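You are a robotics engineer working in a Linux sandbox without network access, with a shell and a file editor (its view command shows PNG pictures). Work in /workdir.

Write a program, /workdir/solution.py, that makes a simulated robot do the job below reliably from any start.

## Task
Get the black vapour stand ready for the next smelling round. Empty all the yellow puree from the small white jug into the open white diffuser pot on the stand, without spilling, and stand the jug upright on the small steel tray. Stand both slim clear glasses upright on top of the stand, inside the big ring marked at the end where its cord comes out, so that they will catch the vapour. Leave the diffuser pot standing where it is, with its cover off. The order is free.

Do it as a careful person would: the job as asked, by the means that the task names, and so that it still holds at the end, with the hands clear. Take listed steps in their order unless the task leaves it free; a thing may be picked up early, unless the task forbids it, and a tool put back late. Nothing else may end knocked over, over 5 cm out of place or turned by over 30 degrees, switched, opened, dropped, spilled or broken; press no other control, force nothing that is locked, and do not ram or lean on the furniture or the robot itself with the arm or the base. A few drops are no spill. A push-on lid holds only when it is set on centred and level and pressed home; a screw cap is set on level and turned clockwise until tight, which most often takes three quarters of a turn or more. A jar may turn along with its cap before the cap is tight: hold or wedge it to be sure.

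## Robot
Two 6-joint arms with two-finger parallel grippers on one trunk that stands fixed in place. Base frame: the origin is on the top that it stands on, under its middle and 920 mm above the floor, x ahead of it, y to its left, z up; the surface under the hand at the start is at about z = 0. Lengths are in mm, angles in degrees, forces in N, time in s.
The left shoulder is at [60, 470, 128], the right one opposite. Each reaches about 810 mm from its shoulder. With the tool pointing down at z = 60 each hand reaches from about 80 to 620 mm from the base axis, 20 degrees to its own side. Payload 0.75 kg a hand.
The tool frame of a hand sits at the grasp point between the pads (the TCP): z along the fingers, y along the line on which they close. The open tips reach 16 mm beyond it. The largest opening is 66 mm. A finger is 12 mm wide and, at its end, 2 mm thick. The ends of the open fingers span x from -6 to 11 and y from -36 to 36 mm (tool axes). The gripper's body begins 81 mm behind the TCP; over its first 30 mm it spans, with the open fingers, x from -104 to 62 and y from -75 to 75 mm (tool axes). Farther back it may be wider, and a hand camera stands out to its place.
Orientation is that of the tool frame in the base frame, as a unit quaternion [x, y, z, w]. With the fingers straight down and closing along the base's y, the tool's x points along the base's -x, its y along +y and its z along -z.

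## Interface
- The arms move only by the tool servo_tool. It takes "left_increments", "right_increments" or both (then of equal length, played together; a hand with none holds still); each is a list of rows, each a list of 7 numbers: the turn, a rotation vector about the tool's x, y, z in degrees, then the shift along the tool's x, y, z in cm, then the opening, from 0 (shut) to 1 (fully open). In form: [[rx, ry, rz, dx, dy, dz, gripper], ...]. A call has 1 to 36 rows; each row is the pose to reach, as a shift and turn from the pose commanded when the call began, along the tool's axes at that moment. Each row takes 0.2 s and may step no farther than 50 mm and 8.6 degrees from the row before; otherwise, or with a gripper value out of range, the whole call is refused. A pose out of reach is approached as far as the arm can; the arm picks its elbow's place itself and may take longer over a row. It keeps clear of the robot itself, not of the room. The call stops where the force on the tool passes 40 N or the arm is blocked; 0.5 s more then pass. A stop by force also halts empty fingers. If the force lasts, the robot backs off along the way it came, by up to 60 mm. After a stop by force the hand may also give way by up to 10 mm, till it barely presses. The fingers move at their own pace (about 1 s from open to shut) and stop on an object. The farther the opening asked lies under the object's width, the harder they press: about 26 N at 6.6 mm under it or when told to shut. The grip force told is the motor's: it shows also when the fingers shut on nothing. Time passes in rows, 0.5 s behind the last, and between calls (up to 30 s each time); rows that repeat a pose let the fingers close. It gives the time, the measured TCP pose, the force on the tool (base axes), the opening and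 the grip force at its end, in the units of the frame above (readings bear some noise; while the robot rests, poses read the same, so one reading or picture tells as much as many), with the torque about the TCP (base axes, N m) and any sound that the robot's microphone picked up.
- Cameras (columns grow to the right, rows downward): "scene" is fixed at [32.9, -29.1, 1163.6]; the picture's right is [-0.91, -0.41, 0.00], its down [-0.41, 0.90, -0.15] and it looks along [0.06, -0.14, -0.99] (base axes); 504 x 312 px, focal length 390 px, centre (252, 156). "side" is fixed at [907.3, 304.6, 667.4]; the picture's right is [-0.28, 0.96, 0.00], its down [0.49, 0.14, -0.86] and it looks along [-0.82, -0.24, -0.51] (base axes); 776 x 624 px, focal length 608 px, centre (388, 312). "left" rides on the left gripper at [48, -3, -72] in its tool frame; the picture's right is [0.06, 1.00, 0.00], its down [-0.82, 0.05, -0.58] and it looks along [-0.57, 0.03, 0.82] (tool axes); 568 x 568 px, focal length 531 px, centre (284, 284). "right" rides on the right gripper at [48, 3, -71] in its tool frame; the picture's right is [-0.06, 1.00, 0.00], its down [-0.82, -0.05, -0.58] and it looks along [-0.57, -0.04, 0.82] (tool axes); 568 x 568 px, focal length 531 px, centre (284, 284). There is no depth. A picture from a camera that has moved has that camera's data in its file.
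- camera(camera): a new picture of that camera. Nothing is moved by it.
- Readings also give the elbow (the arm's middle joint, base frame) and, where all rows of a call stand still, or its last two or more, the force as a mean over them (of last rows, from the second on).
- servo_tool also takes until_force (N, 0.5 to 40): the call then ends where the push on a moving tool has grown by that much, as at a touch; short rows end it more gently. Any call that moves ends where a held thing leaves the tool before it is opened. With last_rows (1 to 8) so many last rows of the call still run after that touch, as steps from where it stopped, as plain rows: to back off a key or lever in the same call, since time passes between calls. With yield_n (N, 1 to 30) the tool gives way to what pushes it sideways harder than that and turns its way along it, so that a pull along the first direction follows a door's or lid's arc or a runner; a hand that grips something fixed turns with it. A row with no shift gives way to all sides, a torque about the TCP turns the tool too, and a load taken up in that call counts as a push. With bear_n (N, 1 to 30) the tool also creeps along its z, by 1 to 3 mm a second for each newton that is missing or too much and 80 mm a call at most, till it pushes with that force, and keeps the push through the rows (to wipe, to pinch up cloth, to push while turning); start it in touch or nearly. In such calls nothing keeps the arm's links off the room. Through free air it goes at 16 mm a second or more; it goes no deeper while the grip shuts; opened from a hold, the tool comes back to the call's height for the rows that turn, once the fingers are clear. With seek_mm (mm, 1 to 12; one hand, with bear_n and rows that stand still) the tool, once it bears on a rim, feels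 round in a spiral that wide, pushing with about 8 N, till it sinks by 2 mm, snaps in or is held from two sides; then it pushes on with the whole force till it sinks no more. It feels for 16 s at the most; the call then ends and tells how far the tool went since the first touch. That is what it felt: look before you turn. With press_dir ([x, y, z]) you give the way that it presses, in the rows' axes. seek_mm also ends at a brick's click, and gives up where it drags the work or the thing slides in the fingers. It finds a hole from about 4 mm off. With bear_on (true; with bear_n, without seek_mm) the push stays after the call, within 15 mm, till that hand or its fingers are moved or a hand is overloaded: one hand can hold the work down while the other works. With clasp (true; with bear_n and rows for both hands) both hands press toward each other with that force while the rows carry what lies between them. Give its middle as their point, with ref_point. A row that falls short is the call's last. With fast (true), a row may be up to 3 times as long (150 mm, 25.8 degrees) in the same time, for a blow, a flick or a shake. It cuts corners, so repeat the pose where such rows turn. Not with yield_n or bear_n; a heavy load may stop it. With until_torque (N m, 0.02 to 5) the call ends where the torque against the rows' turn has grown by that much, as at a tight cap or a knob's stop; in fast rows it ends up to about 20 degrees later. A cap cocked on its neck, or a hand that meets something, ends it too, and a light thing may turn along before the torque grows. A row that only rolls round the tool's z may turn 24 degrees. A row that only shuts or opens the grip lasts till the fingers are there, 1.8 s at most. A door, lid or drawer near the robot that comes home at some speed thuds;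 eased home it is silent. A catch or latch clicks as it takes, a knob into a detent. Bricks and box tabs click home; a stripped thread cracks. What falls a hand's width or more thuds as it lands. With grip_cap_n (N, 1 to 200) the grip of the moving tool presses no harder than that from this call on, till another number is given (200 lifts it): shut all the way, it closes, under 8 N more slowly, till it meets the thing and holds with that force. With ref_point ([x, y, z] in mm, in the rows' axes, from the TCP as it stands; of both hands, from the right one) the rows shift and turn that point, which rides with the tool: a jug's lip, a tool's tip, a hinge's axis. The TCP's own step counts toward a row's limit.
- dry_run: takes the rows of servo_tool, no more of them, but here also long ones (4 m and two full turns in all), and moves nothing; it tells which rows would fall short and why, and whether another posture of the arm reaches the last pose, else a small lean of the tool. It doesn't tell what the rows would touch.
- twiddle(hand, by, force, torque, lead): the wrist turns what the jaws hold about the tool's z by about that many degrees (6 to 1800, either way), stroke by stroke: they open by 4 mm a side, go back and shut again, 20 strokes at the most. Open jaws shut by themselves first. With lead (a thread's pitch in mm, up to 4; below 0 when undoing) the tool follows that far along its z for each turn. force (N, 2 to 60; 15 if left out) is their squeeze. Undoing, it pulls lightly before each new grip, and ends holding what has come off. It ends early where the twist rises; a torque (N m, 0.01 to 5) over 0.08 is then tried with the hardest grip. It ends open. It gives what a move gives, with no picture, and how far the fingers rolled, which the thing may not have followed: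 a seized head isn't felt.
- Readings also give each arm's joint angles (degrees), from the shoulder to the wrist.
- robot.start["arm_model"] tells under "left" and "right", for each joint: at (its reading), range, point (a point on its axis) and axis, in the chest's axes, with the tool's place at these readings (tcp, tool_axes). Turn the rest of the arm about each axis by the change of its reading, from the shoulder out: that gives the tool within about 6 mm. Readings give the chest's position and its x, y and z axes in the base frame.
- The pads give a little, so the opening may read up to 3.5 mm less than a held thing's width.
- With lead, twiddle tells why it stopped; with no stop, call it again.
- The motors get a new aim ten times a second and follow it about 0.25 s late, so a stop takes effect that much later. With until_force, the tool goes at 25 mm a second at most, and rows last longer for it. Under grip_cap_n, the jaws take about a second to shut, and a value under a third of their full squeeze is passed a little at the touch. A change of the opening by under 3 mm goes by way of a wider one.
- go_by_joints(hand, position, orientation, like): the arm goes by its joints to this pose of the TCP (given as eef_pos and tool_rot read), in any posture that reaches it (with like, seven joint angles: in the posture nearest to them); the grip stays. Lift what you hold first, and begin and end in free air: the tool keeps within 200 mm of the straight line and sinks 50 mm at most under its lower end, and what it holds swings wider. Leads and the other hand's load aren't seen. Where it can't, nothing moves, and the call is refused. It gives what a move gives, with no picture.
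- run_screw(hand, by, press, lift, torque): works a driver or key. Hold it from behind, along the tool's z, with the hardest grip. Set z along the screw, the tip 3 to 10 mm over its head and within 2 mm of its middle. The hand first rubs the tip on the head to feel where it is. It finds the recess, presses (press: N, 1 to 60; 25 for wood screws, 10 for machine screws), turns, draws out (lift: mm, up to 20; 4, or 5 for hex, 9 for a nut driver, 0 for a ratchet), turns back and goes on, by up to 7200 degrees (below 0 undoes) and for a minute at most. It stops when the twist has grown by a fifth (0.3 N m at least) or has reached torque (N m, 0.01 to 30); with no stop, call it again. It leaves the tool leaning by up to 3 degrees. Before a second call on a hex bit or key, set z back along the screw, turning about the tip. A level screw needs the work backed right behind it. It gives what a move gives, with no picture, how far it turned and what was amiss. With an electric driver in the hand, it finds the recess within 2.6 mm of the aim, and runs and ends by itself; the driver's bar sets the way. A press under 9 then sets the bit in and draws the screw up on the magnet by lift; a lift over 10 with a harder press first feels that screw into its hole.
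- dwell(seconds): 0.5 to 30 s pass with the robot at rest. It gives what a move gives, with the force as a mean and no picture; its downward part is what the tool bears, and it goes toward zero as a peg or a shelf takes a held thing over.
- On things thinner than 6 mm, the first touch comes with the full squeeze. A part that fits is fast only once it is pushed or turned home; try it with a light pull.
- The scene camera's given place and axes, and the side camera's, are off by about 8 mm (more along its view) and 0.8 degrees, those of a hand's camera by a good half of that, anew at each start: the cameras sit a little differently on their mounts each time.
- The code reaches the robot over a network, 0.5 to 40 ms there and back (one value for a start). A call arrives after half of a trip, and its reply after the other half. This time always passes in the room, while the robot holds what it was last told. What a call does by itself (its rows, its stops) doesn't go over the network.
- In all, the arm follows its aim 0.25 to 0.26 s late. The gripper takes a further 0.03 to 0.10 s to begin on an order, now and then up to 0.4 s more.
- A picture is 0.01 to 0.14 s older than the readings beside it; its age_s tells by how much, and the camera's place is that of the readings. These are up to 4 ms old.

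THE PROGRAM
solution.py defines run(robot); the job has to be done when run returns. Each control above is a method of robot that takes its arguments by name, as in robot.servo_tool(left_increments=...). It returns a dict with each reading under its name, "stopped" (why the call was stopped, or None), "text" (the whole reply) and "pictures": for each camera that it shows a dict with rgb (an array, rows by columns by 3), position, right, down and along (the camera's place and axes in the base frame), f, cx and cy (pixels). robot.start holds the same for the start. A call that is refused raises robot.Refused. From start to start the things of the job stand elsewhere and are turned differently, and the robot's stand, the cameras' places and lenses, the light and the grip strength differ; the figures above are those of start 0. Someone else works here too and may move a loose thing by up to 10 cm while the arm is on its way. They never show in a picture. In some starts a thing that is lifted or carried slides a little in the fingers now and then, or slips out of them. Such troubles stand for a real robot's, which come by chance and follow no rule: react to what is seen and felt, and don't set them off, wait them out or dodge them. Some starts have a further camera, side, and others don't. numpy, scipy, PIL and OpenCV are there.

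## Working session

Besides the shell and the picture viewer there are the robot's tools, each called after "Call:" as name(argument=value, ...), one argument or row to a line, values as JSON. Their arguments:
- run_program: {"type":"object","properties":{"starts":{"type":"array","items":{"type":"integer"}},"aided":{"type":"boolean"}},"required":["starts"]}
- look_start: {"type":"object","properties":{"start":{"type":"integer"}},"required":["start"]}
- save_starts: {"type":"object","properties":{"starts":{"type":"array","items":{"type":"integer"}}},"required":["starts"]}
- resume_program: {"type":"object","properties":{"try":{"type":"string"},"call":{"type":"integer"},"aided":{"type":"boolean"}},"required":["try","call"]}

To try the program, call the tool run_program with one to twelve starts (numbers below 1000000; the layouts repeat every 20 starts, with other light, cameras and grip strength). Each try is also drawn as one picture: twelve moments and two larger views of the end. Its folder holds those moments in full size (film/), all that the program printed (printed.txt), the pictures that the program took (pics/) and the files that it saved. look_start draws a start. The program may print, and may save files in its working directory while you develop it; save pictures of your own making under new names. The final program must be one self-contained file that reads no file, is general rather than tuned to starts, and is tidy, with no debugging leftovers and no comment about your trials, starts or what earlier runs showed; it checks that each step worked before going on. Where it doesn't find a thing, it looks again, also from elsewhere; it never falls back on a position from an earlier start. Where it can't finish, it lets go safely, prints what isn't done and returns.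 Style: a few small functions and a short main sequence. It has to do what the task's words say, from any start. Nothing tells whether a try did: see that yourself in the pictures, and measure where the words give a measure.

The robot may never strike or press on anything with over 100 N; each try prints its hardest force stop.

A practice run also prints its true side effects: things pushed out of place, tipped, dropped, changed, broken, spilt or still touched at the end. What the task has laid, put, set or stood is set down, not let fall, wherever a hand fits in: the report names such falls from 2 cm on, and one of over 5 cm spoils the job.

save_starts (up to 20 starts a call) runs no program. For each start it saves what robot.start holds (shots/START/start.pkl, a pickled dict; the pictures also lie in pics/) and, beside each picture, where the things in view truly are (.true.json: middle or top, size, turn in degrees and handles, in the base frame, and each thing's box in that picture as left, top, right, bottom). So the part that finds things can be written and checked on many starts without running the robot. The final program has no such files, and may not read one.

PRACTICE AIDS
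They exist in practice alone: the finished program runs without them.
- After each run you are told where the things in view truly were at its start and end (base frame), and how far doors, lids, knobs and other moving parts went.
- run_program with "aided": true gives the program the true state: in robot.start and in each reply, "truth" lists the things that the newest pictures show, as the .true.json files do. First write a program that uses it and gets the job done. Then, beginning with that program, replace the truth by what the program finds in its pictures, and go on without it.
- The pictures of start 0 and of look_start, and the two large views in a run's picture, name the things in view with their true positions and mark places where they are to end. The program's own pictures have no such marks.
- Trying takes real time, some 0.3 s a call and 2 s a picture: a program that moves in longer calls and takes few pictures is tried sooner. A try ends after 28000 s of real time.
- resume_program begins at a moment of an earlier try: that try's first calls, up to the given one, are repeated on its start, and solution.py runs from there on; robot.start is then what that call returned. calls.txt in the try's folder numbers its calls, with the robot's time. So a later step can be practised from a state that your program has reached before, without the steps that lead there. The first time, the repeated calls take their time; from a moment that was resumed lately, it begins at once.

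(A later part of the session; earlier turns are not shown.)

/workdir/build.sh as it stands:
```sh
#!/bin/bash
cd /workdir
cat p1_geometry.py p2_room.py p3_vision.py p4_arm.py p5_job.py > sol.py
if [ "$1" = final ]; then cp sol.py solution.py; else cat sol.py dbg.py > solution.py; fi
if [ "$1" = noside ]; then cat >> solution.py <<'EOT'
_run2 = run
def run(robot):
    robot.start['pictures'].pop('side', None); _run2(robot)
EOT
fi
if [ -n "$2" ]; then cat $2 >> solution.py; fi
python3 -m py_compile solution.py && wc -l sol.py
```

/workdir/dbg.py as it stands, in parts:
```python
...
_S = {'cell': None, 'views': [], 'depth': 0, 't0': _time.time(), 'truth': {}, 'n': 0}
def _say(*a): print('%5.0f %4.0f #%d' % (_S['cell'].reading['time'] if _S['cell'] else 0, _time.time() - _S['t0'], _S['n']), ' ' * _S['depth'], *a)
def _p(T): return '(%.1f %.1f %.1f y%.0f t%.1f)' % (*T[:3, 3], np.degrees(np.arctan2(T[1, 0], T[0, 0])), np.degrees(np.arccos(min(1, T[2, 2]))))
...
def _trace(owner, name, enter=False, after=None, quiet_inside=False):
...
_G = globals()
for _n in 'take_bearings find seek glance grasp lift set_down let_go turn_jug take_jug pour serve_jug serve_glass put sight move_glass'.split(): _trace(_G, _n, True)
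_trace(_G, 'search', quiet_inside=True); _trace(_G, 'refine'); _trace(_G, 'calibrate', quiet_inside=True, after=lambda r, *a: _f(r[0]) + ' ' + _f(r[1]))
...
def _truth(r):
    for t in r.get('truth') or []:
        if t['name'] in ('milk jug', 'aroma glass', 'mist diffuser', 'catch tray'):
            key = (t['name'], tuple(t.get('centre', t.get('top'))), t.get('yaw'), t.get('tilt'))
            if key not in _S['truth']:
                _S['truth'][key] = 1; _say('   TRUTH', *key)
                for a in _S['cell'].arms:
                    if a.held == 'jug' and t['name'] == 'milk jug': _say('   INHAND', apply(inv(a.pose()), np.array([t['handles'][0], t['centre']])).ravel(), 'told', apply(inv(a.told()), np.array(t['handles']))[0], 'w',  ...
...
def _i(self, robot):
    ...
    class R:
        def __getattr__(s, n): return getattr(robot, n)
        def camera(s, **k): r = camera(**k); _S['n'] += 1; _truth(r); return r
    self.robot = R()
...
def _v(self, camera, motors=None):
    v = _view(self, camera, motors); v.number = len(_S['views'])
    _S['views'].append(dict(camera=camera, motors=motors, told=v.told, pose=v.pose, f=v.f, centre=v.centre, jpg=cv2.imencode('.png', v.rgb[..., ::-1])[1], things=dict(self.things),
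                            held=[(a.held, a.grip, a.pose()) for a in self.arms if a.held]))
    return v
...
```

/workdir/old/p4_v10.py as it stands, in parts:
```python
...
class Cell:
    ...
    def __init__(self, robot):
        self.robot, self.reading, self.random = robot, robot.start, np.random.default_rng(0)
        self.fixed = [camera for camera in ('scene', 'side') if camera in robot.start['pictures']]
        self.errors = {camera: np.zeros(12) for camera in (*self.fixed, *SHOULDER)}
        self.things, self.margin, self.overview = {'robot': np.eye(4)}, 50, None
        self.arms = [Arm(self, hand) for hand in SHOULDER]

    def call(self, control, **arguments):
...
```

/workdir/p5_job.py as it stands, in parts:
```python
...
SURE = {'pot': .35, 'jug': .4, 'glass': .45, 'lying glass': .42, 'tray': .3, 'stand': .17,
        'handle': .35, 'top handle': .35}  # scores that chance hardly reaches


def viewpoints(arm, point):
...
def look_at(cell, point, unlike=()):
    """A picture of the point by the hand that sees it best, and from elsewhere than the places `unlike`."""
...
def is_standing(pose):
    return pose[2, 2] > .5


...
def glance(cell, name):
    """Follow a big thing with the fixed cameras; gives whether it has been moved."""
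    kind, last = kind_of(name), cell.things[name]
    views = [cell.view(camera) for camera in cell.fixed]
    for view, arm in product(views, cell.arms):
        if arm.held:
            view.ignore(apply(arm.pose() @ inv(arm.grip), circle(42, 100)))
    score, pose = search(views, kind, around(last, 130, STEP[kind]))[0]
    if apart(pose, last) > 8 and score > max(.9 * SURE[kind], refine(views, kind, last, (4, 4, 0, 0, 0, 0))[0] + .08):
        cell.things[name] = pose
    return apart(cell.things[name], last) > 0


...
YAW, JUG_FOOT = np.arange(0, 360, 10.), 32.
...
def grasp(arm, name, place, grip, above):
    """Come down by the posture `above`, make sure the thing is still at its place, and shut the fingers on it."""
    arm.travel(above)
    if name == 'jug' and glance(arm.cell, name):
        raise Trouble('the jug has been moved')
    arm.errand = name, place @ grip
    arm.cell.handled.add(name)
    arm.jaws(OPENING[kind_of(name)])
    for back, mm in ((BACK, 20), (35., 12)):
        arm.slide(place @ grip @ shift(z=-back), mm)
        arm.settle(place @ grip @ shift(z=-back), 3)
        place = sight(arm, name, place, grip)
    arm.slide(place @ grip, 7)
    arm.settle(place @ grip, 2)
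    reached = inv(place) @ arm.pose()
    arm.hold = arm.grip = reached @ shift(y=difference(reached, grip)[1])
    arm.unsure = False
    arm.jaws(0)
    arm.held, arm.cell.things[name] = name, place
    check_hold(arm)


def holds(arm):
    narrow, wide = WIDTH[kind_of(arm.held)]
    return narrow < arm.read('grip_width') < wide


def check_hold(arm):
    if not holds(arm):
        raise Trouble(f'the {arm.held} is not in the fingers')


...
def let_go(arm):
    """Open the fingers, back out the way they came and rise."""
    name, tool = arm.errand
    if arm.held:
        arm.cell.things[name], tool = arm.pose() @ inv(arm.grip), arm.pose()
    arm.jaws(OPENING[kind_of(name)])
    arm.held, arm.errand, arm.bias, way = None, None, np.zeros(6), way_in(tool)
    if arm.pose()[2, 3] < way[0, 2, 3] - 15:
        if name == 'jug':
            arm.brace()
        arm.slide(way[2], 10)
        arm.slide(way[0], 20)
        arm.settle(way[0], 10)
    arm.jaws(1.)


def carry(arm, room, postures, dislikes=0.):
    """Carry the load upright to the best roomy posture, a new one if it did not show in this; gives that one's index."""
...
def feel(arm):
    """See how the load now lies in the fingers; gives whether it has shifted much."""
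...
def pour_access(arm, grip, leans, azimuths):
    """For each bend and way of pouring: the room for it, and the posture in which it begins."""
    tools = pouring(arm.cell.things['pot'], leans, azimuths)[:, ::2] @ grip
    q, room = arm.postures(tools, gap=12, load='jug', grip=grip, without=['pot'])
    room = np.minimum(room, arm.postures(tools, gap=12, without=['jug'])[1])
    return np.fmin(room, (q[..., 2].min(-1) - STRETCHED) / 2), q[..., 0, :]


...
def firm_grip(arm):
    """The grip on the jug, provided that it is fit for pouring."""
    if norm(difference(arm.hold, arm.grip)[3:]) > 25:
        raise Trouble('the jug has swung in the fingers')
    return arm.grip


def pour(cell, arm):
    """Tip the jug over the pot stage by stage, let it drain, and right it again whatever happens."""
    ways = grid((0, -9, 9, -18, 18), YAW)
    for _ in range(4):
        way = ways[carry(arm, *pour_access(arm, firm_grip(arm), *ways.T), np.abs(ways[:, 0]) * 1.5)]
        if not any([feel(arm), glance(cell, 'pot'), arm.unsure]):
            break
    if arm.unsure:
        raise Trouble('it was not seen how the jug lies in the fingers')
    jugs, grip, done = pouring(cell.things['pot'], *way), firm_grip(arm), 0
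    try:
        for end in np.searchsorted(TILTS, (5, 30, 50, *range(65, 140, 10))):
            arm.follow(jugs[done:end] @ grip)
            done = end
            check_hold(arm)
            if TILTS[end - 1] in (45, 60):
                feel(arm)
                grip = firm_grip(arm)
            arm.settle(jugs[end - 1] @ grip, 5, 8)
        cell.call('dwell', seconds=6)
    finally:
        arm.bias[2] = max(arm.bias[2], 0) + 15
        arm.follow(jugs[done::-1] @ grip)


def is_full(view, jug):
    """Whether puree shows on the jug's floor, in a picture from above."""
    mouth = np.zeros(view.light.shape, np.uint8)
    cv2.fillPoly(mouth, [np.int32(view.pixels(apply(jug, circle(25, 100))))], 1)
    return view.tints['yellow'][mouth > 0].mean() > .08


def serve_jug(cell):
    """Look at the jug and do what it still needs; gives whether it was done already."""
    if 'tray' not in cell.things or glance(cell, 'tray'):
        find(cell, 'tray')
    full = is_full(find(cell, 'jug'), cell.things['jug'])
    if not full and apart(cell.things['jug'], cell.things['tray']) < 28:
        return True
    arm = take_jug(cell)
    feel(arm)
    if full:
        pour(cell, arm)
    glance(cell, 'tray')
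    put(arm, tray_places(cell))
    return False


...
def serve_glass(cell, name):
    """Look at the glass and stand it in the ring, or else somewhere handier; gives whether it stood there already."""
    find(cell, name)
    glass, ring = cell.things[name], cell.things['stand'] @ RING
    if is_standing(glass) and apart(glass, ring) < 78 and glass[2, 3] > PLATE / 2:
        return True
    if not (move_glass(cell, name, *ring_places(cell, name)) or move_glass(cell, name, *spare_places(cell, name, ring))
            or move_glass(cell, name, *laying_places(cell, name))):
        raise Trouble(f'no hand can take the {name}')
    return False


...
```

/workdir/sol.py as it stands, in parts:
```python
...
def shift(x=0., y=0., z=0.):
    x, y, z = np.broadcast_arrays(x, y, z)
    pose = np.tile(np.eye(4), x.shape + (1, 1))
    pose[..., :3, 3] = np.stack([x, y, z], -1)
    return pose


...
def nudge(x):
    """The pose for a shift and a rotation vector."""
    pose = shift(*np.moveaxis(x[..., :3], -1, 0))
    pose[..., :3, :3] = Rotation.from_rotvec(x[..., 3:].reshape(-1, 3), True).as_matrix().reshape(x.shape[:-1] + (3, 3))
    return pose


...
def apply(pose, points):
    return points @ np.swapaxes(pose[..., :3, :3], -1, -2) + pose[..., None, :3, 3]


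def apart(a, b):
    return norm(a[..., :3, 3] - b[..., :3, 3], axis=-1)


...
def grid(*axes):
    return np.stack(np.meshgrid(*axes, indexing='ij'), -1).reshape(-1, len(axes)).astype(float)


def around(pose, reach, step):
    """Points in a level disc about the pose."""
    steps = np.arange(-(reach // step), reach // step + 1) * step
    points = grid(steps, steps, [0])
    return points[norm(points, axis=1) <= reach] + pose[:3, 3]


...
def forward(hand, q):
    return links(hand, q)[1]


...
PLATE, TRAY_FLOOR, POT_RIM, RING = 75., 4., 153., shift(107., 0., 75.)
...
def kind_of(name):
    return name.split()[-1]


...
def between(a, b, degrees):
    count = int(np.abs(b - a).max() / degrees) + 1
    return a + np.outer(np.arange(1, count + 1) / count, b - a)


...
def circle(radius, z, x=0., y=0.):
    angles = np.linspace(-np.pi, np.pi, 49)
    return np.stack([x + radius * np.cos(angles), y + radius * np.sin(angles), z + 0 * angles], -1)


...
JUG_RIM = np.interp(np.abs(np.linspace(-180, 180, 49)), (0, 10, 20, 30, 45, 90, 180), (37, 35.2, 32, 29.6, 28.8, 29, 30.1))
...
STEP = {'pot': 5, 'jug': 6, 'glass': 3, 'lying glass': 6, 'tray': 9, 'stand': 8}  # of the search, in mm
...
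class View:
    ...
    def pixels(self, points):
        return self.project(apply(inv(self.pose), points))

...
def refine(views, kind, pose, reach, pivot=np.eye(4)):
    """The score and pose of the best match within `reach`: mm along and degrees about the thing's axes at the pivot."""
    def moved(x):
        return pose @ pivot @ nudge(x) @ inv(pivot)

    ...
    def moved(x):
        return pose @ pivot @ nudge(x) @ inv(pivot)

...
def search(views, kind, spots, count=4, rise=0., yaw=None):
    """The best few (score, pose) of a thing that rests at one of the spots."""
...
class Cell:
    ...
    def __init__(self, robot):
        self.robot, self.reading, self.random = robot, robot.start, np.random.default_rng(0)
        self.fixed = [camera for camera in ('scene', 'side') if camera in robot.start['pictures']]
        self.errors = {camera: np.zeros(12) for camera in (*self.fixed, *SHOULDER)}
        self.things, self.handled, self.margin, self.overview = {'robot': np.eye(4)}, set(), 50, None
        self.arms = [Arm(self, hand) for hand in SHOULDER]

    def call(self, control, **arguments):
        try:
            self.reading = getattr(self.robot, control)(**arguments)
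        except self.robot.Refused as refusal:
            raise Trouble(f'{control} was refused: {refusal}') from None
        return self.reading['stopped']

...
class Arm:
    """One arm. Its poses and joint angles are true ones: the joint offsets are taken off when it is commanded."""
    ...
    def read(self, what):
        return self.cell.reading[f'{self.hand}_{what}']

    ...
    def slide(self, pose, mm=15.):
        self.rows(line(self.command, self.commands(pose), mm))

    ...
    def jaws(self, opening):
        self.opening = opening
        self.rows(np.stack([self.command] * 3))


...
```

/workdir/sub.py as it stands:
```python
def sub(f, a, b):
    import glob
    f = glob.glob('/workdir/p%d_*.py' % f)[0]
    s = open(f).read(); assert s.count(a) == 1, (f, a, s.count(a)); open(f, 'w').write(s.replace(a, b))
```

View /workdir/v/ly.png

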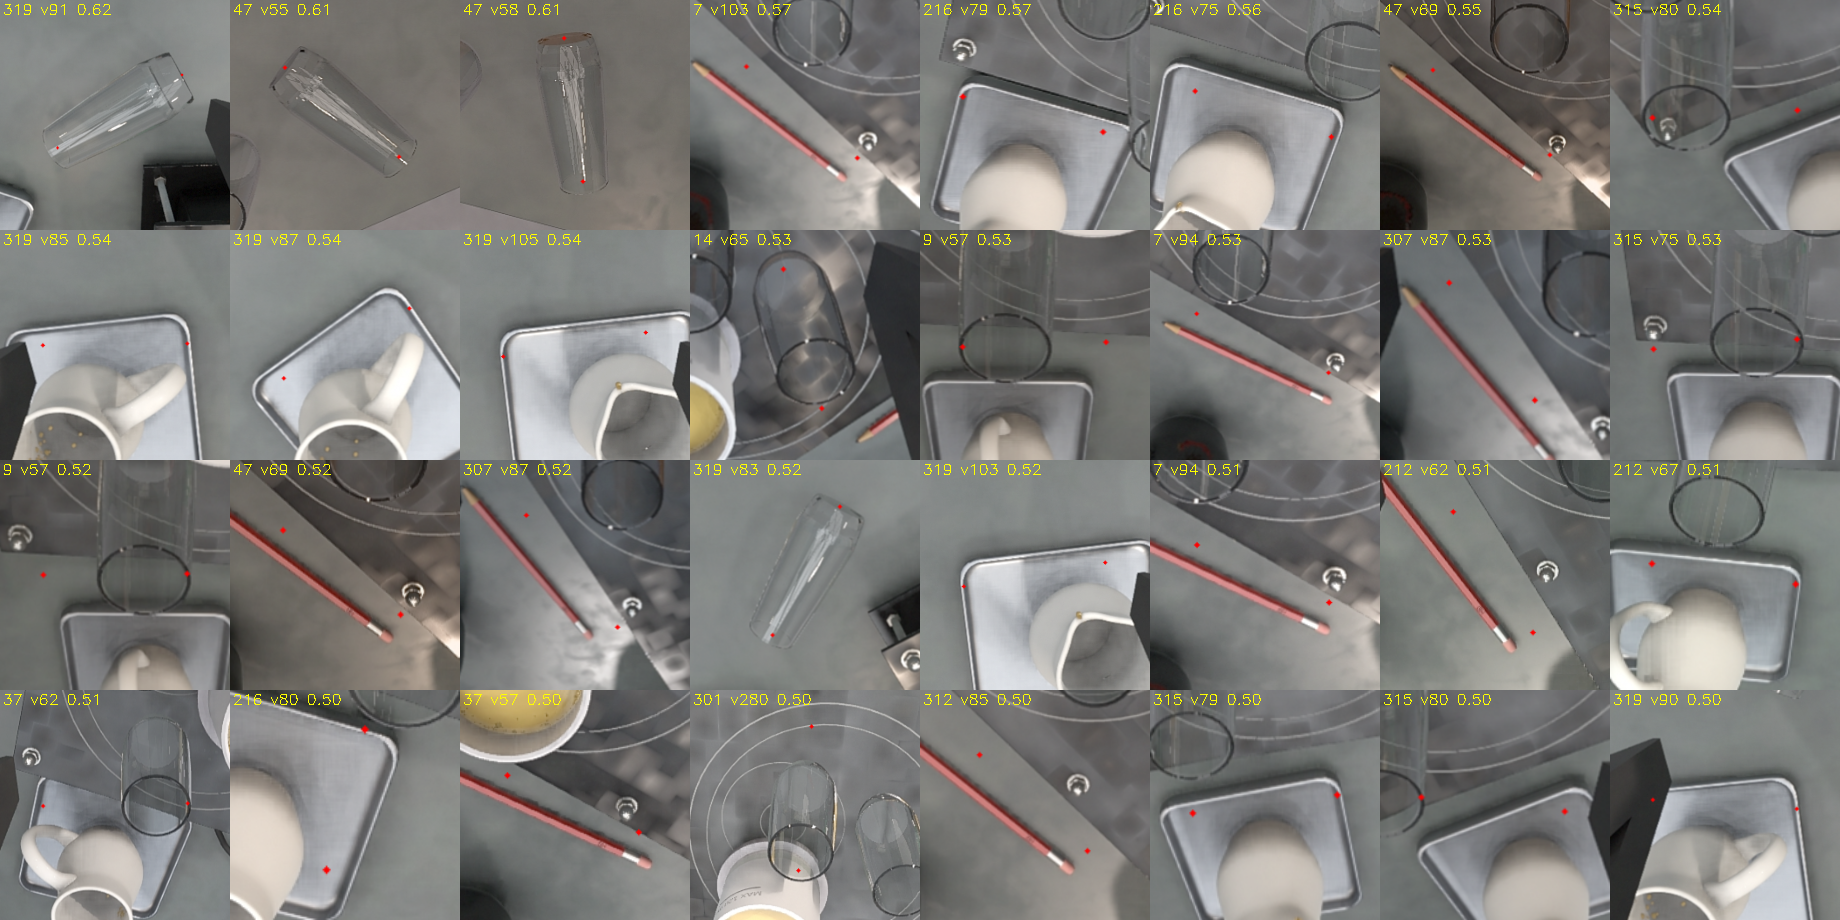

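```bash
cd /workdir && python3 - <<'E'
from sub import sub
sub(5, '''    """Whether puree shows on the jug's floor, in a picture from above."""
    mouth = np.zeros(view.light.shape, np.uint8)
    cv2.fillPoly(mouth, [np.int32(view.pixels(apply(jug, circle(25, 100))))], 1)
    return view.tints['yellow'][mouth > 0].mean() > .08
''', '''    """Whether puree shows on the jug's floor, in a picture from above; the white rim gives the light's colour."""
    rim, mouth = (cv2.remap(view.rgb, np.float32(view.pixels(apply(jug, points)))[None], None, cv2.INTER_LINEAR)[0] + 10.
                  for points in (circle(JUG_RIM, 100), around(shift(z=100.), 25, 1)))
    red, green, blue = (mouth / np.median(rim, 0)).T
    return (blue < .8 * np.minimum(red, green)).mean() > .1
''')
sub(5, '''    """Follow a big thing with the fixed cameras; gives whether it has been moved."""
    kind, last = kind_of(name), cell.things[name]
    views = [cell.view(camera) for camera in cell.fixed]
''', '''    """Follow a big thing with the fixed cameras; gives whether it is 'there', 'moved' or 'hidden'."""
    last, views = cell.things[name], [cell.view(camera) for camera in cell.fixed]
''')
sub(5, '''    score, pose = search(views, kind, around(last, 130, STEP[kind]))[0]
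    if apart(pose, last) > 8 and score > max(.9 * SURE[kind], refine(views, kind, last, (4, 4, 0, 0, 0, 0))[0] + .08):
        cell.things[name] = pose
    return apart(cell.things[name], last) > 0
''', '''    stayed = refine(views, name, last, (4, 4, 0, 0, 0, 0))[0]
    score, pose = search(views, name, around(last, 130, STEP[name]))[0]
    if apart(pose, last) > 8 and score > max(GLIMPSE[name], stayed + .13):
        cell.things[name] = pose
        return 'moved'
    return 'there' if stayed > GLIMPSE[name] else 'hidden'
''')
sub(5, '''        'handle': .35, 'top handle': .35}  # scores that chance hardly reaches
''', '''        'handle': .35, 'top handle': .35}  # scores that chance hardly reaches
GLIMPSE = {'pot': .2, 'jug': .36, 'tray': .25}  # the same near a known place, in the fixed cameras
''')
sub(5, "    if name == 'jug' and glance(arm.cell, name):", "    if name == 'jug' and glance(arm.cell, name) == 'moved':")
sub(5, '''    ways = grid((0, -9, 9, -18, 18), YAW)
    for _ in range(4):
        way = ways[carry(arm, *pour_access(arm, firm_grip(arm), *ways.T), np.abs(ways[:, 0]) * 1.5)]
        if not any([feel(arm), glance(cell, 'pot'), arm.unsure]):
            break
''', '''    ways = grid((0, -9, 9, -18, 18), YAW)
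    dislikes = np.abs(ways[:, 0]) * 1.5
    for _ in range(4):
        way = ways[carry(arm, *pour_access(arm, firm_grip(arm), *ways.T), dislikes)]
        shifted, pot = feel(arm), glance(cell, 'pot')
        if pot == 'there' and not (shifted or arm.unsure):
            break
        if pot == 'hidden':
            dislikes += 12 * (np.cos(np.radians(ways[:, 1] - way[1])) > .85)
''')
sub(5, "    if 'tray' not in cell.things or glance(cell, 'tray'):", "    if 'tray' not in cell.things or glance(cell, 'tray') != 'there':")
sub(5, "    if not full and apart(cell.things['jug'], cell.things['tray']) < 28:", "    if not full and apart(cell.things['jug'], cell.things['tray']) < 28 and 'jug' not in cell.fallen:")
sub(5, '''    if is_standing(glass) and apart(glass, ring) < 78 and glass[2, 3] > PLATE / 2:
        return True
''', '''    if is_standing(glass) and apart(glass, ring) < 78 and glass[2, 3] > PLATE / 2 and name not in cell.fallen:
        return True
    glance(cell, 'pot')
''')
sub(5, '''        arm.cell.things[name], tool = arm.pose() @ inv(arm.grip), arm.pose()
''', '''        arm.cell.things[name], tool = arm.pose() @ inv(arm.grip), arm.pose()
        arm.cell.fallen = arm.cell.fallen - {name} if holds(arm) else arm.cell.fallen | {name}
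''')
sub(4, '''        self.things, self.handled, self.margin, self.overview = {'robot': np.eye(4)}, set(), 50, None
''', '''        self.things, self.margin, self.overview = {'robot': np.eye(4)}, 50, None
        self.handled, self.fallen = set(), set()  # things that a hand has come near, and those that left it by falling
''')
E
grep -n "glance(" p5_job.py
python3 - <<'E'
s=open('/workdir/dbg.py').read()
s=s.replace("def camera(s, **k): r = camera(**k); _S['n'] += 1; _truth(r); return r","def camera(s, **k): r = camera(**k); _S['n'] += 1; _truth(r); _S['last'] = r.get('truth'); return r")
s=s.replace("things=dict(self.things),\n","things=dict(self.things), truth=_S.get('last'), width=self.reading.get(camera + '_grip_width'),\n")
s=s.replace("for _n in 'take_bearings find seek glance grasp","_trace(_G, 'glance', True, after=lambda r, *a: r)\nfor _n in 'take_bearings find seek grasp")
open('/workdir/dbg.py','w').write(s)
E
cat > emul3.py <<'E'

# ---- practice only: glasses alone; each is let fall once, and more pictures of it are taken
_EM = {'done': set(), 'rng': None, 'extra': 3}
GOALS = GOALS[1:]
def _rng(cell):
    _EM['rng'] = _EM['rng'] or np.random.default_rng(int(abs(cell.things['pot'][0, 3] * 1000))); return _EM['rng']
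def _drop(arm):
    rng = _rng(arm.cell); name = arm.held; _EM['done'].add(name); a = rng.uniform(0, 6.28); t = rng.uniform(3, 14)
    arm.slide(arm.pose() @ nudge(np.array([0, 0, 0, t * np.cos(a), t * np.sin(a), 0])))
    _say('DROP', name, _p(arm.pose() @ inv(arm.grip)), 'tilt', t)
    arm.jaws(.62); arm.cell.call('dwell', seconds=1); arm.jaws(0); _EM['look'] = True
_lift0, _along0, _find0 = lift, Arm.go_along, find
def lift(arm):
    if arm.held == 'first glass' and arm.held not in _EM['done']:
        arm.slide(shift(z=_rng(arm.cell).uniform(60, 160)) @ arm.pose()); _drop(arm); check_hold(arm)
    _lift0(arm)
def _along(arm, path):
    if arm.held == 'second glass' and arm.held not in _EM['done']:
        q = np.vstack([between(a, b, 2) for a, b in zip(path, path[1:])]); pot = arm.cell.things['pot']
        ok = [k for k in range(len(q)) if norm((forward(arm.hand, q[k]) @ inv(arm.grip))[:2, 3] - pot[:2, 3]) > 65]
        _along0(arm, np.array([path[0], q[ok[min(len(ok) - 1, int(len(ok) * _rng(arm.cell).uniform(.2, 1.3)))]]])); _drop(arm); check_hold(arm)
    _along0(arm, path)
Arm.go_along = _along
def find(cell, name):
    if _EM.pop('look', False):
        eyes, at = [], cell.things[name][:3, 3] * (1, 1, 0) + (0, 0, 40); keep = cell.things.pop(name)
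        for _ in range(_EM['extra']):
            view = look_at(cell, at, eyes); eyes.append(view.pose)
            for t in _S.get('last') or []:
                if t['name'] == 'aroma glass' and t['tilt'] > 45: at = np.array(t['centre']) + _rng(cell).normal(0, (25, 25, 0))
        cell.things[name] = keep
    return _find0(cell, name)
E
./build.sh debug emul3.py
```

```text
169:def glance(cell, name):
248:    if name == 'jug' and glance(arm.cell, name) == 'moved':
485:        shifted, pot = feel(arm), glance(cell, 'pot')
518:    if 'tray' not in cell.things or glance(cell, 'tray') != 'there':
527:    glance(cell, 'tray')
586:    glance(cell, 'pot')
1361 sol.py
```

Call:
run_program(
  starts=[400,401,402,403,404,405,406,408],
  aided=true,
)

```text
start 400: the program ran to its end; ended at 851 s after 719 calls; force stops 0; side effects: aroma glass tipped; aroma glass was dropped, not set down; aroma glass was let fall 7 cm into its place; picture: runs/053_start400/film.png
truly, at the start (base frame, mm): milk jug middle [18.0, -255.0, 50.0], turned 13.0 degrees; mist diffuser middle [252.0, -87.0, 114.0], turned -13.0 degrees; catch tray top [252.0, -296.0, 4.0], turned 154.0 degrees; aroma glass middle [76.0, -63.0, 49.0], turned -143.0 degrees; second vapour ring top [296.0, -77.0, 75.0], turned -90.0 degrees; aroma glass middle [66.0, 105.0, 49.0], turned -176.0 degrees; pencil middle [280.0, 525.0, 4.0], turned -2.0 degrees; judge 3 score sheet middle [321.0, 675.0, 3.0]; judge 3 clipboard middle [330.0, 675.0, 7.0], turned -89.0 degrees; diffuser cover middle [480.0, 230.0, 52.0], turned -90.0 degrees; grinder catch tray middle [252.0, -296.0, 7.0], turned 154.0 degrees; black tasting cup middle [585.0, 406.0, 50.0], turned -90.0 degrees; judge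 3 clipboard clip middle [450.0, 677.0, 8.0], turned to 1.2 degrees (shut 0.0, open 34.0); water test tube middle [590.0, 603.0, 54.0], turned -88.0 degrees; water test tube middle [589.0, 631.0, 54.0], turned -88.0 degrees; lime syrup test tube middle [613.0, 604.0, 54.0], turned -88.0 degrees
truly, at the end (base frame, mm): milk jug middle [18.0, -255.0, 50.0], turned 13.0 degrees; mist diffuser middle [252.0, -87.0, 114.0], turned -13.0 degrees; catch tray top [252.0, -296.0, 4.0], turned 154.0 degrees; aroma glass middle [-17.0, -78.0, 18.0], turned -79.0 degrees; second vapour ring top [296.0, -77.0, 75.0], turned -90.0 degrees; aroma glass middle [342.0, -68.0, 124.0], turned -127.0 degrees; black photo camera middle [275.0, -668.0, 56.0], turned -165.0 degrees; grinder catch tray middle [252.0, -296.0, 7.0], turned 154.0 degrees; diffuser cover middle [480.0, 230.0, 52.0], turned -90.0 degrees; black tasting cup middle [610.0, -450.0, 50.0], turned -90.0 degrees; black vapour stand cord middle [456.0, -586.0, -48.0]; pear juice test tube middle [607.0, -596.0, 54.0], turned -91.0 degrees; water test tube middle [607.0, -624.0, 54.0], turned -91.0 degrees; cherry juice test tube middle [630.0, -597.0, 54.0], turned -91.0 degrees; water test tube middle [606.0, -651.0, 54.0], turned -91.0 degrees; lime syrup test tube middle [629.0, -624.0, 54.0], turned -91.0 degrees
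truly, parts that move: judge 3 clipboard clip turns from 0 (shut) to 34 (open) degrees: 1.2 at the start, 1.2 to 1.2 on the way, 1.2 at the end; second mist switch turns from 0 (shut) to 50 (open) degrees: -0 at the start, -0 to -0 on the way, -0 at the end; first mist switch turns from 0 (shut) to 50 (open) degrees: -0 at the start, -0 to -0 on the way, -0 at the end
============================================================================================================================================================================================================================================================================================================================================================================================================================================================================================================================================================================================================================================================================================================================================================================================================================================================================================================================================================================================================================================================================================================================================================================================================================================================================================================================================================================================================================================================================================================================================================================================================================================================================================================================================================================================================================================================================================================================================================================================================================================================================================================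=======================================================================================================================================================================================================================================================================================================================================================================================================================================================================================

start 401: the program ran to its end; ended at 772 s after 637 calls; force stops 0; side effects: aroma glass was dropped, not set down; aroma glass was dropped, not set down; picture: runs/053_start401/film.png
truly, at the start (base frame, mm): milk jug middle [-6.0, -165.0, 50.0], turned -90.0 degrees; mist diffuser middle [259.0, -14.0, 114.0], turned -148.0 degrees; catch tray top [209.0, -333.0, 4.0], turned 2.0 degrees; aroma glass middle [73.0, 90.0, 49.0], turned -7.0 degrees; second vapour ring top [296.0, 23.0, 75.0], turned -90.0 degrees; aroma glass middle [59.0, 186.0, 49.0], turned -73.0 degrees; black photo camera middle [275.0, -568.0, 56.0], turned -165.0 degrees; diffuser cover middle [480.0, 330.0, 52.0], turned -90.0 degrees; pencil middle [280.0, 625.0, 4.0], turned -2.0 degrees; grinder catch tray middle [209.0, -333.0, 7.0], turned 2.0 degrees; black tasting cup middle [585.0, 506.0, 50.0], turned -90.0 degrees; black vapour stand cord middle [456.0, -486.0, -48.0]; pear juice test tube middle [592.0, 387.0, 54.0], turned -92.0 degrees; pear juice test tube middle [607.0, -496.0, 54.0], turned -91.0 degrees; water test tube middle [607.0, -524.0, 54.0], turned -91.0 degrees; water test tube middle [591.0, 359.0, 54.0], turned -92.0 degrees
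truly, at the end (base frame, mm): milk jug middle [-6.0, -165.0, 50.0], turned -90.0 degrees; mist diffuser middle [259.0, -14.0, 114.0], turned -148.0 degrees; catch tray top [209.0, -333.0, 4.0], turned 2.0 degrees; aroma glass middle [260.0, 64.0, 124.0], turned -153.0 degrees; second vapour ring top [296.0, 23.0, 75.0], turned -90.0 degrees; aroma glass middle [315.0, 61.0, 124.0], turned -78.0 degrees; black photo camera middle [275.0, -568.0, 56.0], turned -165.0 degrees; diffuser cover middle [480.0, 330.0, 52.0], turned -90.0 degrees; pencil middle [280.0, 625.0, 4.0], turned -2.0 degrees; grinder catch tray middle [209.0, -333.0, 7.0], turned 2.0 degrees; pear juice test tube middle [592.0, 387.0, 54.0], turned -92.0 degrees; black vapour stand cord middle [456.0, -486.0, -48.0]; pear juice test tube middle [607.0, -496.0, 54.0], turned -91.0 degrees; water test tube middle [607.0, -524.0, 54.0], turned -91.0 degrees; water test tube middle [606.0, -551.0, 54.0], turned -91.0 degrees; cherry juice test tube middle [630.0, -497.0, 54.0], turned -91.0 degrees
truly, parts that move: second mist switch turns from 0 (shut) to 50 (open) degrees: -0 at the start, -0 to -0 on the way, -0 at the end; first mist switch turns from 0 (shut) to 50 (open) degrees: -0 at the start, -0 to -0 on the way, -0 at the end
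================================================================================================================================================================================================================================================================================================================================================================================================================================================================================================================================================================================================================================================================================================================================================================================================================================================================================================================================================================================================================================================================================================================================================================================================================================================================================================================================================================================================================================================================================================================================================================================================================================================================================================================================================================================================================================================================================================================================================================================================================================================================================================================================================================================================================================================================================================================================================================================================================================================================================================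===================================================================================================

start 402: the program ran to its end; ended at 133 s after 102 calls; force stops 0; side effects: aroma glass broken; aroma glass was dropped, not set down; picture: runs/053_start402/film.png
truly, at the start (base frame, mm): milk jug middle [49.0, -176.0, 50.0], turned -89.0 degrees; mist diffuser middle [305.0, 78.0, 114.0], turned 165.0 degrees; catch tray top [253.0, -124.0, 4.0], turned -170.0 degrees; aroma glass middle [73.0, 82.0, 49.0], turned 17.0 degrees; second vapour ring top [296.0, 123.0, 75.0], turned -90.0 degrees; aroma glass middle [8.0, 261.0, 49.0], turned -163.0 degrees; black photo camera middle [275.0, -468.0, 56.0], turned -165.0 degrees; diffuser cover middle [480.0, 430.0, 52.0], turned -90.0 degrees; black vapour stand middle [296.0, 230.0, 43.0], turned -90.0 degrees; water test tube middle [591.0, 459.0, 54.0], turned -92.0 degrees; water test tube middle [590.0, 432.0, 54.0], turned -92.0 degrees; pear juice test tube middle [592.0, 487.0, 54.0], turned -92.0 degrees; water test tube middle [606.0, -451.0, 54.0], turned -91.0 degrees; water test tube middle [607.0, -424.0, 54.0], turned -91.0 degrees; pencil middle [280.0, 725.0, 4.0], turned -2.0 degrees; black vapour stand cord middle [456.0, -386.0, -48.0]
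truly, at the end (base frame, mm): milk jug middle [49.0, -176.0, 50.0], turned -89.0 degrees; mist diffuser middle [305.0, 78.0, 114.0], turned 165.0 degrees; catch tray top [253.0, -124.0, 4.0], turned -170.0 degrees; aroma glass middle [73.0, 82.0, 49.0], turned 17.0 degrees; second vapour ring top [296.0, 123.0, 75.0], turned -90.0 degrees; aroma glass middle [6293.0, -526.0, -60923.0], turned -7.0 degrees; black photo camera middle [275.0, -468.0, 56.0], turned -165.0 degrees; black vapour stand middle [296.0, 230.0, 43.0], turned -90.0 degrees; water test tube middle [606.0, -451.0, 54.0], turned -91.0 degrees; water test tube middle [607.0, -424.0, 54.0], turned -91.0 degrees; black vapour stand cord middle [456.0, -386.0, -48.0]; pear juice test tube middle [607.0, -396.0, 54.0], turned -91.0 degrees; lime syrup test tube middle [629.0, -452.0, 54.0], turned -91.0 degrees; lime syrup test tube middle [629.0, -424.0, 54.0], turned -91.0 degrees; cherry juice test tube middle [630.0, -397.0, 54.0], turned -91.0 degrees; test tube rack middle [618.0, -425.0, 39.0], turned -91.0 degrees
truly, parts that move: second mist switch turns from 0 (shut) to 50 (open) degrees: -0 at the start, -0 to -0 on the way, -0 at the end; first mist switch turns from 0 (shut) to 50 (open) degrees: -0 at the start, -0 to -0 on the way, -0 at the end
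================================================================================================================================================================================================================================================================================================================================================================================================================================================================================================================================================================================================================================================================================================================================================================================================================================================================================================================================================================================================================================================================================================================================================================================================================================================================================================================================================================================================================================================================================================================================================================================================================================================================================================================================================================================================================================================================================================================================================================================================================================================================================================================================================================================================================================================================================================================================================================================================================================================================================================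===================================================================================================

start 403: the program ran to its end; ended at 1275 s after 1060 calls; force stops 0; side effects: aroma glass tipped; aroma glass was dropped, not set down; aroma glass was let fall 10 cm into its place; picture: runs/053_start403/film.png
truly, at the start (base frame, mm): milk jug middle [-5.0, -188.0, 50.0], turned -160.0 degrees; mist diffuser middle [249.0, 18.0, 114.0], turned 26.0 degrees; catch tray top [254.0, -196.0, 4.0], turned 68.0 degrees; aroma glass middle [94.0, 73.0, 49.0], turned 34.0 degrees; second vapour ring top [296.0, 73.0, 75.0], turned -90.0 degrees; aroma glass middle [75.0, 257.0, 49.0], turned 137.0 degrees; black photo camera middle [275.0, -518.0, 56.0], turned -165.0 degrees; diffuser cover middle [480.0, 380.0, 52.0], turned -90.0 degrees; pencil middle [280.0, 675.0, 4.0], turned -2.0 degrees; pear juice test tube middle [592.0, 437.0, 54.0], turned -92.0 degrees; water test tube middle [591.0, 409.0, 54.0], turned -92.0 degrees; water test tube middle [590.0, 382.0, 54.0], turned -92.0 degrees; black vapour stand cord middle [456.0, -436.0, -48.0]; black vapour stand middle [296.0, 180.0, 43.0], turned -90.0 degrees; water test tube middle [607.0, -474.0, 54.0], turned -91.0 degrees; water test tube middle [606.0, -501.0, 54.0], turned -91.0 degrees
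truly, at the end (base frame, mm): milk jug middle [-5.0, -188.0, 50.0], turned -160.0 degrees; mist diffuser middle [249.0, 18.0, 114.0], turned 26.0 degrees; catch tray top [254.0, -196.0, 4.0], turned 68.0 degrees; aroma glass middle [290.0, 154.0, 93.0], turned 30.0 degrees; second vapour ring top [296.0, 73.0, 75.0], turned -90.0 degrees; aroma glass middle [267.0, 110.0, 124.0], turned 129.0 degrees; black photo camera middle [275.0, -518.0, 56.0], turned -165.0 degrees; diffuser cover middle [480.0, 380.0, 52.0], turned -90.0 degrees; pencil middle [280.0, 675.0, 4.0], turned -2.0 degrees; pear juice test tube middle [592.0, 437.0, 54.0], turned -92.0 degrees; water test tube middle [591.0, 409.0, 54.0], turned -92.0 degrees; water test tube middle [590.0, 382.0, 54.0], turned -92.0 degrees; black vapour stand middle [296.0, 180.0, 43.0], turned -90.0 degrees; black vapour stand cord middle [456.0, -436.0, -48.0]; black tasting cup middle [585.0, 556.0, 50.0], turned -90.0 degrees; cherry juice test tube middle [615.0, 436.0, 54.0], turned -92.0 degrees
truly, parts that move: second mist switch turns from 0 (shut) to 50 (open) degrees: -0 at the start, -0 to -0 on the way, -0 at the end; first mist switch turns from 0 (shut) to 50 (open) degrees: -0 at the start, -0 to -0 on the way, -0 at the end
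================================================================================================================================================================================================================================================================================================================================================================================================================================================================================================================================================================================================================================================================================================================================================================================================================================================================================================================================================================================================================================================================================================================================================================================================================================================================================================================================================================================================================================================================================================================================================================================================================================================================================================================================================================================================================================================================================================================================================================================================================================================================================================================================================================================================================================================================================================================================================================================================================================================================================================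===================================================================================================

start 404: the program ran to its end; ended at 955 s after 776 calls; force stops 0; side effects: aroma glass tipped; aroma glass was dropped, not set down; aroma glass was let fall 6 cm into its place; picture: runs/053_start404/film.png
truly, at the start (base frame, mm): milk jug middle [56.0, -119.0, 50.0], turned 161.0 degrees; mist diffuser middle [356.0, 13.0, 114.0], turned -64.0 degrees; catch tray top [256.0, -149.0, 4.0], turned 68.0 degrees; aroma glass middle [88.0, 17.0, 49.0], turned 2.0 degrees; second vapour ring top [296.0, 73.0, 75.0], turned -90.0 degrees; aroma glass middle [89.0, 96.0, 49.0], turned -54.0 degrees; black photo camera middle [275.0, -518.0, 56.0], turned -165.0 degrees; diffuser cover middle [480.0, 380.0, 52.0], turned -90.0 degrees; pencil middle [280.0, 675.0, 4.0], turned -2.0 degrees; pear juice test tube middle [592.0, 437.0, 54.0], turned -92.0 degrees; water test tube middle [591.0, 409.0, 54.0], turned -92.0 degrees; water test tube middle [590.0, 382.0, 54.0], turned -92.0 degrees; black vapour stand cord middle [456.0, -436.0, -48.0]; black vapour stand middle [296.0, 180.0, 43.0], turned -90.0 degrees; water test tube middle [607.0, -474.0, 54.0], turned -91.0 degrees; black tasting cup middle [585.0, 556.0, 50.0], turned -90.0 degrees
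truly, at the end (base frame, mm): milk jug middle [56.0, -119.0, 50.0], turned 161.0 degrees; mist diffuser middle [356.0, 13.0, 114.0], turned -64.0 degrees; catch tray top [256.0, -149.0, 4.0], turned 68.0 degrees; aroma glass middle [273.0, 84.0, 124.0], turned -113.0 degrees; second vapour ring top [296.0, 73.0, 75.0], turned -90.0 degrees; aroma glass middle [133.0, 21.0, 18.0], turned 31.0 degrees; black photo camera middle [275.0, -518.0, 56.0], turned -165.0 degrees; diffuser cover middle [480.0, 380.0, 52.0], turned -90.0 degrees; pencil middle [280.0, 675.0, 4.0], turned -2.0 degrees; black vapour stand cord middle [456.0, -436.0, -48.0]; pear juice test tube middle [592.0, 437.0, 54.0], turned -92.0 degrees; water test tube middle [591.0, 409.0, 54.0], turned -92.0 degrees; water test tube middle [607.0, -474.0, 54.0], turned -91.0 degrees; pear juice test tube middle [607.0, -446.0, 54.0], turned -91.0 degrees; black vapour stand middle [296.0, 180.0, 43.0], turned -90.0 degrees; water test tube middle [606.0, -501.0, 54.0], turned -91.0 degrees
truly, parts that move: first mist switch turns from 0 (shut) to 50 (open) degrees: -0 at the start, -0 to -0 on the way, -0 at the end; second mist switch turns from 0 (shut) to 50 (open) degrees: -0 at the start, -0 to -0 on the way, -0 at the end
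================================================================================================================================================================================================================================================================================================================================================================================================================================================================================================================================================================================================================================================================================================================================================================================================================================================================================================================================================================================================================================================================================================================================================================================================================================================================================================================================================================================================================================================================================================================================================================================================================================================================================================================================================================================================================================================================================================================================================================================================================================================================================================================================================================================================================================================================================================================================================================================================================================================================================================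===================================================================================================

start 405: the program ran to its end; ended at 1006 s after 826 calls; force stops 0; side effects: aroma glass tipped; aroma glass was dropped, not set down; aroma glass was let fall 11 cm into its place; picture: runs/053_start405/film.png
truly, at the start (base frame, mm): milk jug middle [95.0, -235.0, 50.0], turned 134.0 degrees; mist diffuser middle [302.0, 153.0, 114.0], turned 146.0 degrees; catch tray top [261.0, -219.0, 4.0], turned 177.0 degrees; aroma glass middle [103.0, 28.0, 49.0], turned -72.0 degrees; second vapour ring top [296.0, 73.0, 75.0], turned -90.0 degrees; aroma glass middle [31.0, 112.0, 49.0], turned 115.0 degrees; black photo camera middle [275.0, -518.0, 56.0], turned -165.0 degrees; diffuser cover middle [480.0, 380.0, 52.0], turned -90.0 degrees; pencil middle [280.0, 675.0, 4.0], turned -2.0 degrees; pear juice test tube middle [592.0, 437.0, 54.0], turned -92.0 degrees; water test tube middle [591.0, 409.0, 54.0], turned -92.0 degrees; black vapour stand middle [296.0, 180.0, 43.0], turned -90.0 degrees; water test tube middle [590.0, 382.0, 54.0], turned -92.0 degrees; black vapour stand cord middle [456.0, -436.0, -48.0]; water test tube middle [607.0, -474.0, 54.0], turned -91.0 degrees; grinder catch tray middle [261.0, -219.0, 7.0], turned 177.0 degrees
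truly, at the end (base frame, mm): milk jug middle [95.0, -235.0, 50.0], turned 134.0 degrees; mist diffuser middle [302.0, 153.0, 114.0], turned 146.0 degrees; catch tray top [261.0, -219.0, 4.0], turned 177.0 degrees; aroma glass middle [282.0, 24.0, 124.0], turned -91.0 degrees; second vapour ring top [296.0, 73.0, 75.0], turned -90.0 degrees; aroma glass middle [125.0, 123.0, 18.0], turned 66.0 degrees; black photo camera middle [275.0, -518.0, 56.0], turned -165.0 degrees; diffuser cover middle [480.0, 380.0, 52.0], turned -90.0 degrees; pencil middle [280.0, 675.0, 4.0], turned -2.0 degrees; pear juice test tube middle [592.0, 437.0, 54.0], turned -92.0 degrees; water test tube middle [591.0, 409.0, 54.0], turned -92.0 degrees; water test tube middle [590.0, 382.0, 54.0], turned -92.0 degrees; black vapour stand cord middle [456.0, -436.0, -48.0]; black tasting cup middle [585.0, 556.0, 50.0], turned -90.0 degrees; black vapour stand middle [296.0, 180.0, 43.0], turned -90.0 degrees; water test tube middle [607.0, -474.0, 54.0], turned -91.0 degrees
truly, parts that move: second mist switch turns from 0 (shut) to 50 (open) degrees: -0 at the start, -0 to -0 on the way, -0 at the end; first mist switch turns from 0 (shut) to 50 (open) degrees: -0 at the start, -0 to -0 on the way, -0 at the end
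================================================================================================================================================================================================================================================================================================================================================================================================================================================================================================================================================================================================================================================================================================================================================================================================================================================================================================================================================================================================================================================================================================================================================================================================================================================================================================================================================================================================================================================================================================================================================================================================================================================================================================================================================================================================================================================================================================================================================================================================================================================================================================================================================================================================================================================================================================================================================================================================================================================================================================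===================================================================================================

start 406: the program ran to its end; ended at 355 s after 296 calls; force stops 0; side effects: aroma glass was dropped, not set down; aroma glass was let fall 7 cm into its place; picture: runs/053_start406/film.png
truly, at the start (base frame, mm): milk jug middle [135.0, -265.0, 50.0], turned -97.0 degrees; mist diffuser middle [295.0, -41.0, 114.0], turned 112.0 degrees; catch tray top [260.0, -260.0, 4.0], turned -90.0 degrees; aroma glass middle [149.0, -74.0, 49.0], turned 101.0 degrees; aroma glass middle [133.0, 128.0, 49.0], turned -111.0 degrees; pencil middle [280.0, 575.0, 4.0], turned -2.0 degrees; diffuser cover middle [480.0, 280.0, 52.0], turned -90.0 degrees; black tasting cup middle [585.0, 456.0, 50.0], turned -90.0 degrees; grinder catch tray middle [260.0, -260.0, 7.0], turned -90.0 degrees; judge 3 score sheet middle [321.0, 725.0, 3.0]; judge 3 clipboard middle [330.0, 725.0, 7.0], turned -89.0 degrees; pear juice test tube middle [592.0, 337.0, 54.0], turned -92.0 degrees; water test tube middle [591.0, 309.0, 54.0], turned -92.0 degrees; first mist switch middle [187.0, 180.0, 30.0], turned to -0.0 degrees (shut 0.0, open 50.0); cherry juice test tube middle [615.0, 336.0, 54.0], turned -92.0 degrees; judge 3 clipboard clip middle [450.0, 727.0, 8.0], turned to 1.2 degrees (shut 0.0, open 34.0)
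truly, at the end (base frame, mm): milk jug middle [135.0, -265.0, 50.0], turned -97.0 degrees; mist diffuser middle [295.0, -41.0, 114.0], turned 112.0 degrees; catch tray top [260.0, -260.0, 4.0], turned -90.0 degrees; aroma glass middle [222.0, -17.0, 124.0], turned 92.0 degrees; aroma glass middle [294.0, 36.0, 124.0], turned 11.0 degrees; black photo camera middle [275.0, -618.0, 56.0], turned -165.0 degrees; pencil middle [280.0, 575.0, 4.0], turned -2.0 degrees; diffuser cover middle [480.0, 280.0, 52.0], turned -90.0 degrees; grinder catch tray middle [260.0, -260.0, 7.0], turned -90.0 degrees; black tasting cup middle [585.0, 456.0, 50.0], turned -90.0 degrees; judge 3 score sheet middle [321.0, 725.0, 3.0]; black vapour stand cord middle [456.0, -536.0, -48.0]; judge 3 clipboard middle [330.0, 725.0, 7.0], turned -89.0 degrees; pear juice test tube middle [592.0, 337.0, 54.0], turned -92.0 degrees; pear juice test tube middle [607.0, -546.0, 54.0], turned -91.0 degrees; water test tube middle [591.0, 309.0, 54.0], turned -92.0 degrees
truly, parts that move: first mist switch turns from 0 (shut) to 50 (open) degrees: -0 at the start, -0 to -0 on the way, -0 at the end; judge 3 clipboard clip turns from 0 (shut) to 34 (open) degrees: 1.2 at the start, 1.2 to 1.2 on the way, 1.2 at the end; second mist switch turns from 0 (shut) to 50 (open) degrees: -0 at the start, -0 to -0 on the way, -0 at the end
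================================================================================================================================================================================================================================================================================================================================================================================================================================================================================================================================================================================================================================================================================================================================================================================================================================================================================================================================================================================================================================================================================================================================================================================================================================================================================================================================================================================================================================================================================================================================================================================================================================================================================================================================================================================================================================================================================================================================================================================================================================================================================================================================================================================================================================================================================================================================================================================================================================================================================================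===================================================================================================

start 408: the program ran to its end; ended at 439 s after 352 calls; force stops 0; side effects: none; picture: runs/053_start408/film.png
truly, at the start (base frame, mm): milk jug middle [86.0, -180.0, 50.0], turned -135.0 degrees; mist diffuser middle [263.0, 169.0, 114.0], turned -152.0 degrees; catch tray top [259.0, -122.0, 4.0], turned -112.0 degrees; aroma glass middle [69.0, 106.0, 49.0], turned -176.0 degrees; second vapour ring top [296.0, 123.0, 75.0], turned -90.0 degrees; aroma glass middle [-3.0, 246.0, 49.0], turned 146.0 degrees; black photo camera middle [275.0, -468.0, 56.0], turned -165.0 degrees; black vapour stand middle [296.0, 230.0, 43.0], turned -90.0 degrees; first mist switch middle [187.0, 330.0, 30.0], turned to -0.0 degrees (shut 0.0, open 50.0); second mist switch middle [187.0, 130.0, 30.0], turned to -0.0 degrees (shut 0.0, open 50.0); water test tube middle [606.0, -451.0, 54.0], turned -91.0 degrees; water test tube middle [607.0, -424.0, 54.0], turned -91.0 degrees; black vapour stand cord middle [456.0, -386.0, -48.0]; pear juice test tube middle [607.0, -396.0, 54.0], turned -91.0 degrees; lime syrup test tube middle [629.0, -452.0, 54.0], turned -91.0 degrees; lime syrup test tube middle [629.0, -424.0, 54.0], turned -91.0 degrees
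truly, at the end (base frame, mm): milk jug middle [86.0, -180.0, 50.0], turned -135.0 degrees; mist diffuser middle [263.0, 169.0, 114.0], turned -152.0 degrees; catch tray top [259.0, -122.0, 4.0], turned -112.0 degrees; aroma glass middle [341.0, 115.0, 124.0], turned -149.0 degrees; second vapour ring top [296.0, 123.0, 75.0], turned -90.0 degrees; aroma glass middle [279.0, 78.0, 124.0], turned 167.0 degrees; black photo camera middle [275.0, -468.0, 56.0], turned -165.0 degrees; diffuser cover middle [480.0, 430.0, 52.0], turned -90.0 degrees; first mist switch middle [187.0, 330.0, 30.0], turned to -0.0 degrees (shut 0.0, open 50.0); black vapour stand middle [296.0, 230.0, 43.0], turned -90.0 degrees; water test tube middle [606.0, -451.0, 54.0], turned -91.0 degrees; water test tube middle [607.0, -424.0, 54.0], turned -91.0 degrees; black vapour stand cord middle [456.0, -386.0, -48.0]; pear juice test tube middle [607.0, -396.0, 54.0], turned -91.0 degrees; pencil middle [280.0, 725.0, 4.0], turned -2.0 degrees; lime syrup test tube middle [629.0, -452.0, 54.0], turned -91.0 degrees
truly, parts that move: first mist switch turns from 0 (shut) to 50 (open) degrees: -0 at the start, -0 to -0 on the way, -0 at the end; second mist switch turns from 0 (shut) to 50 (open) degrees: -0 at the start, -0 to -0 on the way, -0 at the end
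================================================================================================================================================================================================================================================================================================================================================================================================================================================================================================================================================================================================================================================================================================================================================================================================================================================================================================================================================================================================================================================================================================================================================================================================================================================================================================================================================================================================================================================================================================================================================================================================================================================================================================================================================================================================================================================================================================================================================================================================================================================================================================================================================================================================================================================================================================================================================================================================================================================================================================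===================================================================================================
```

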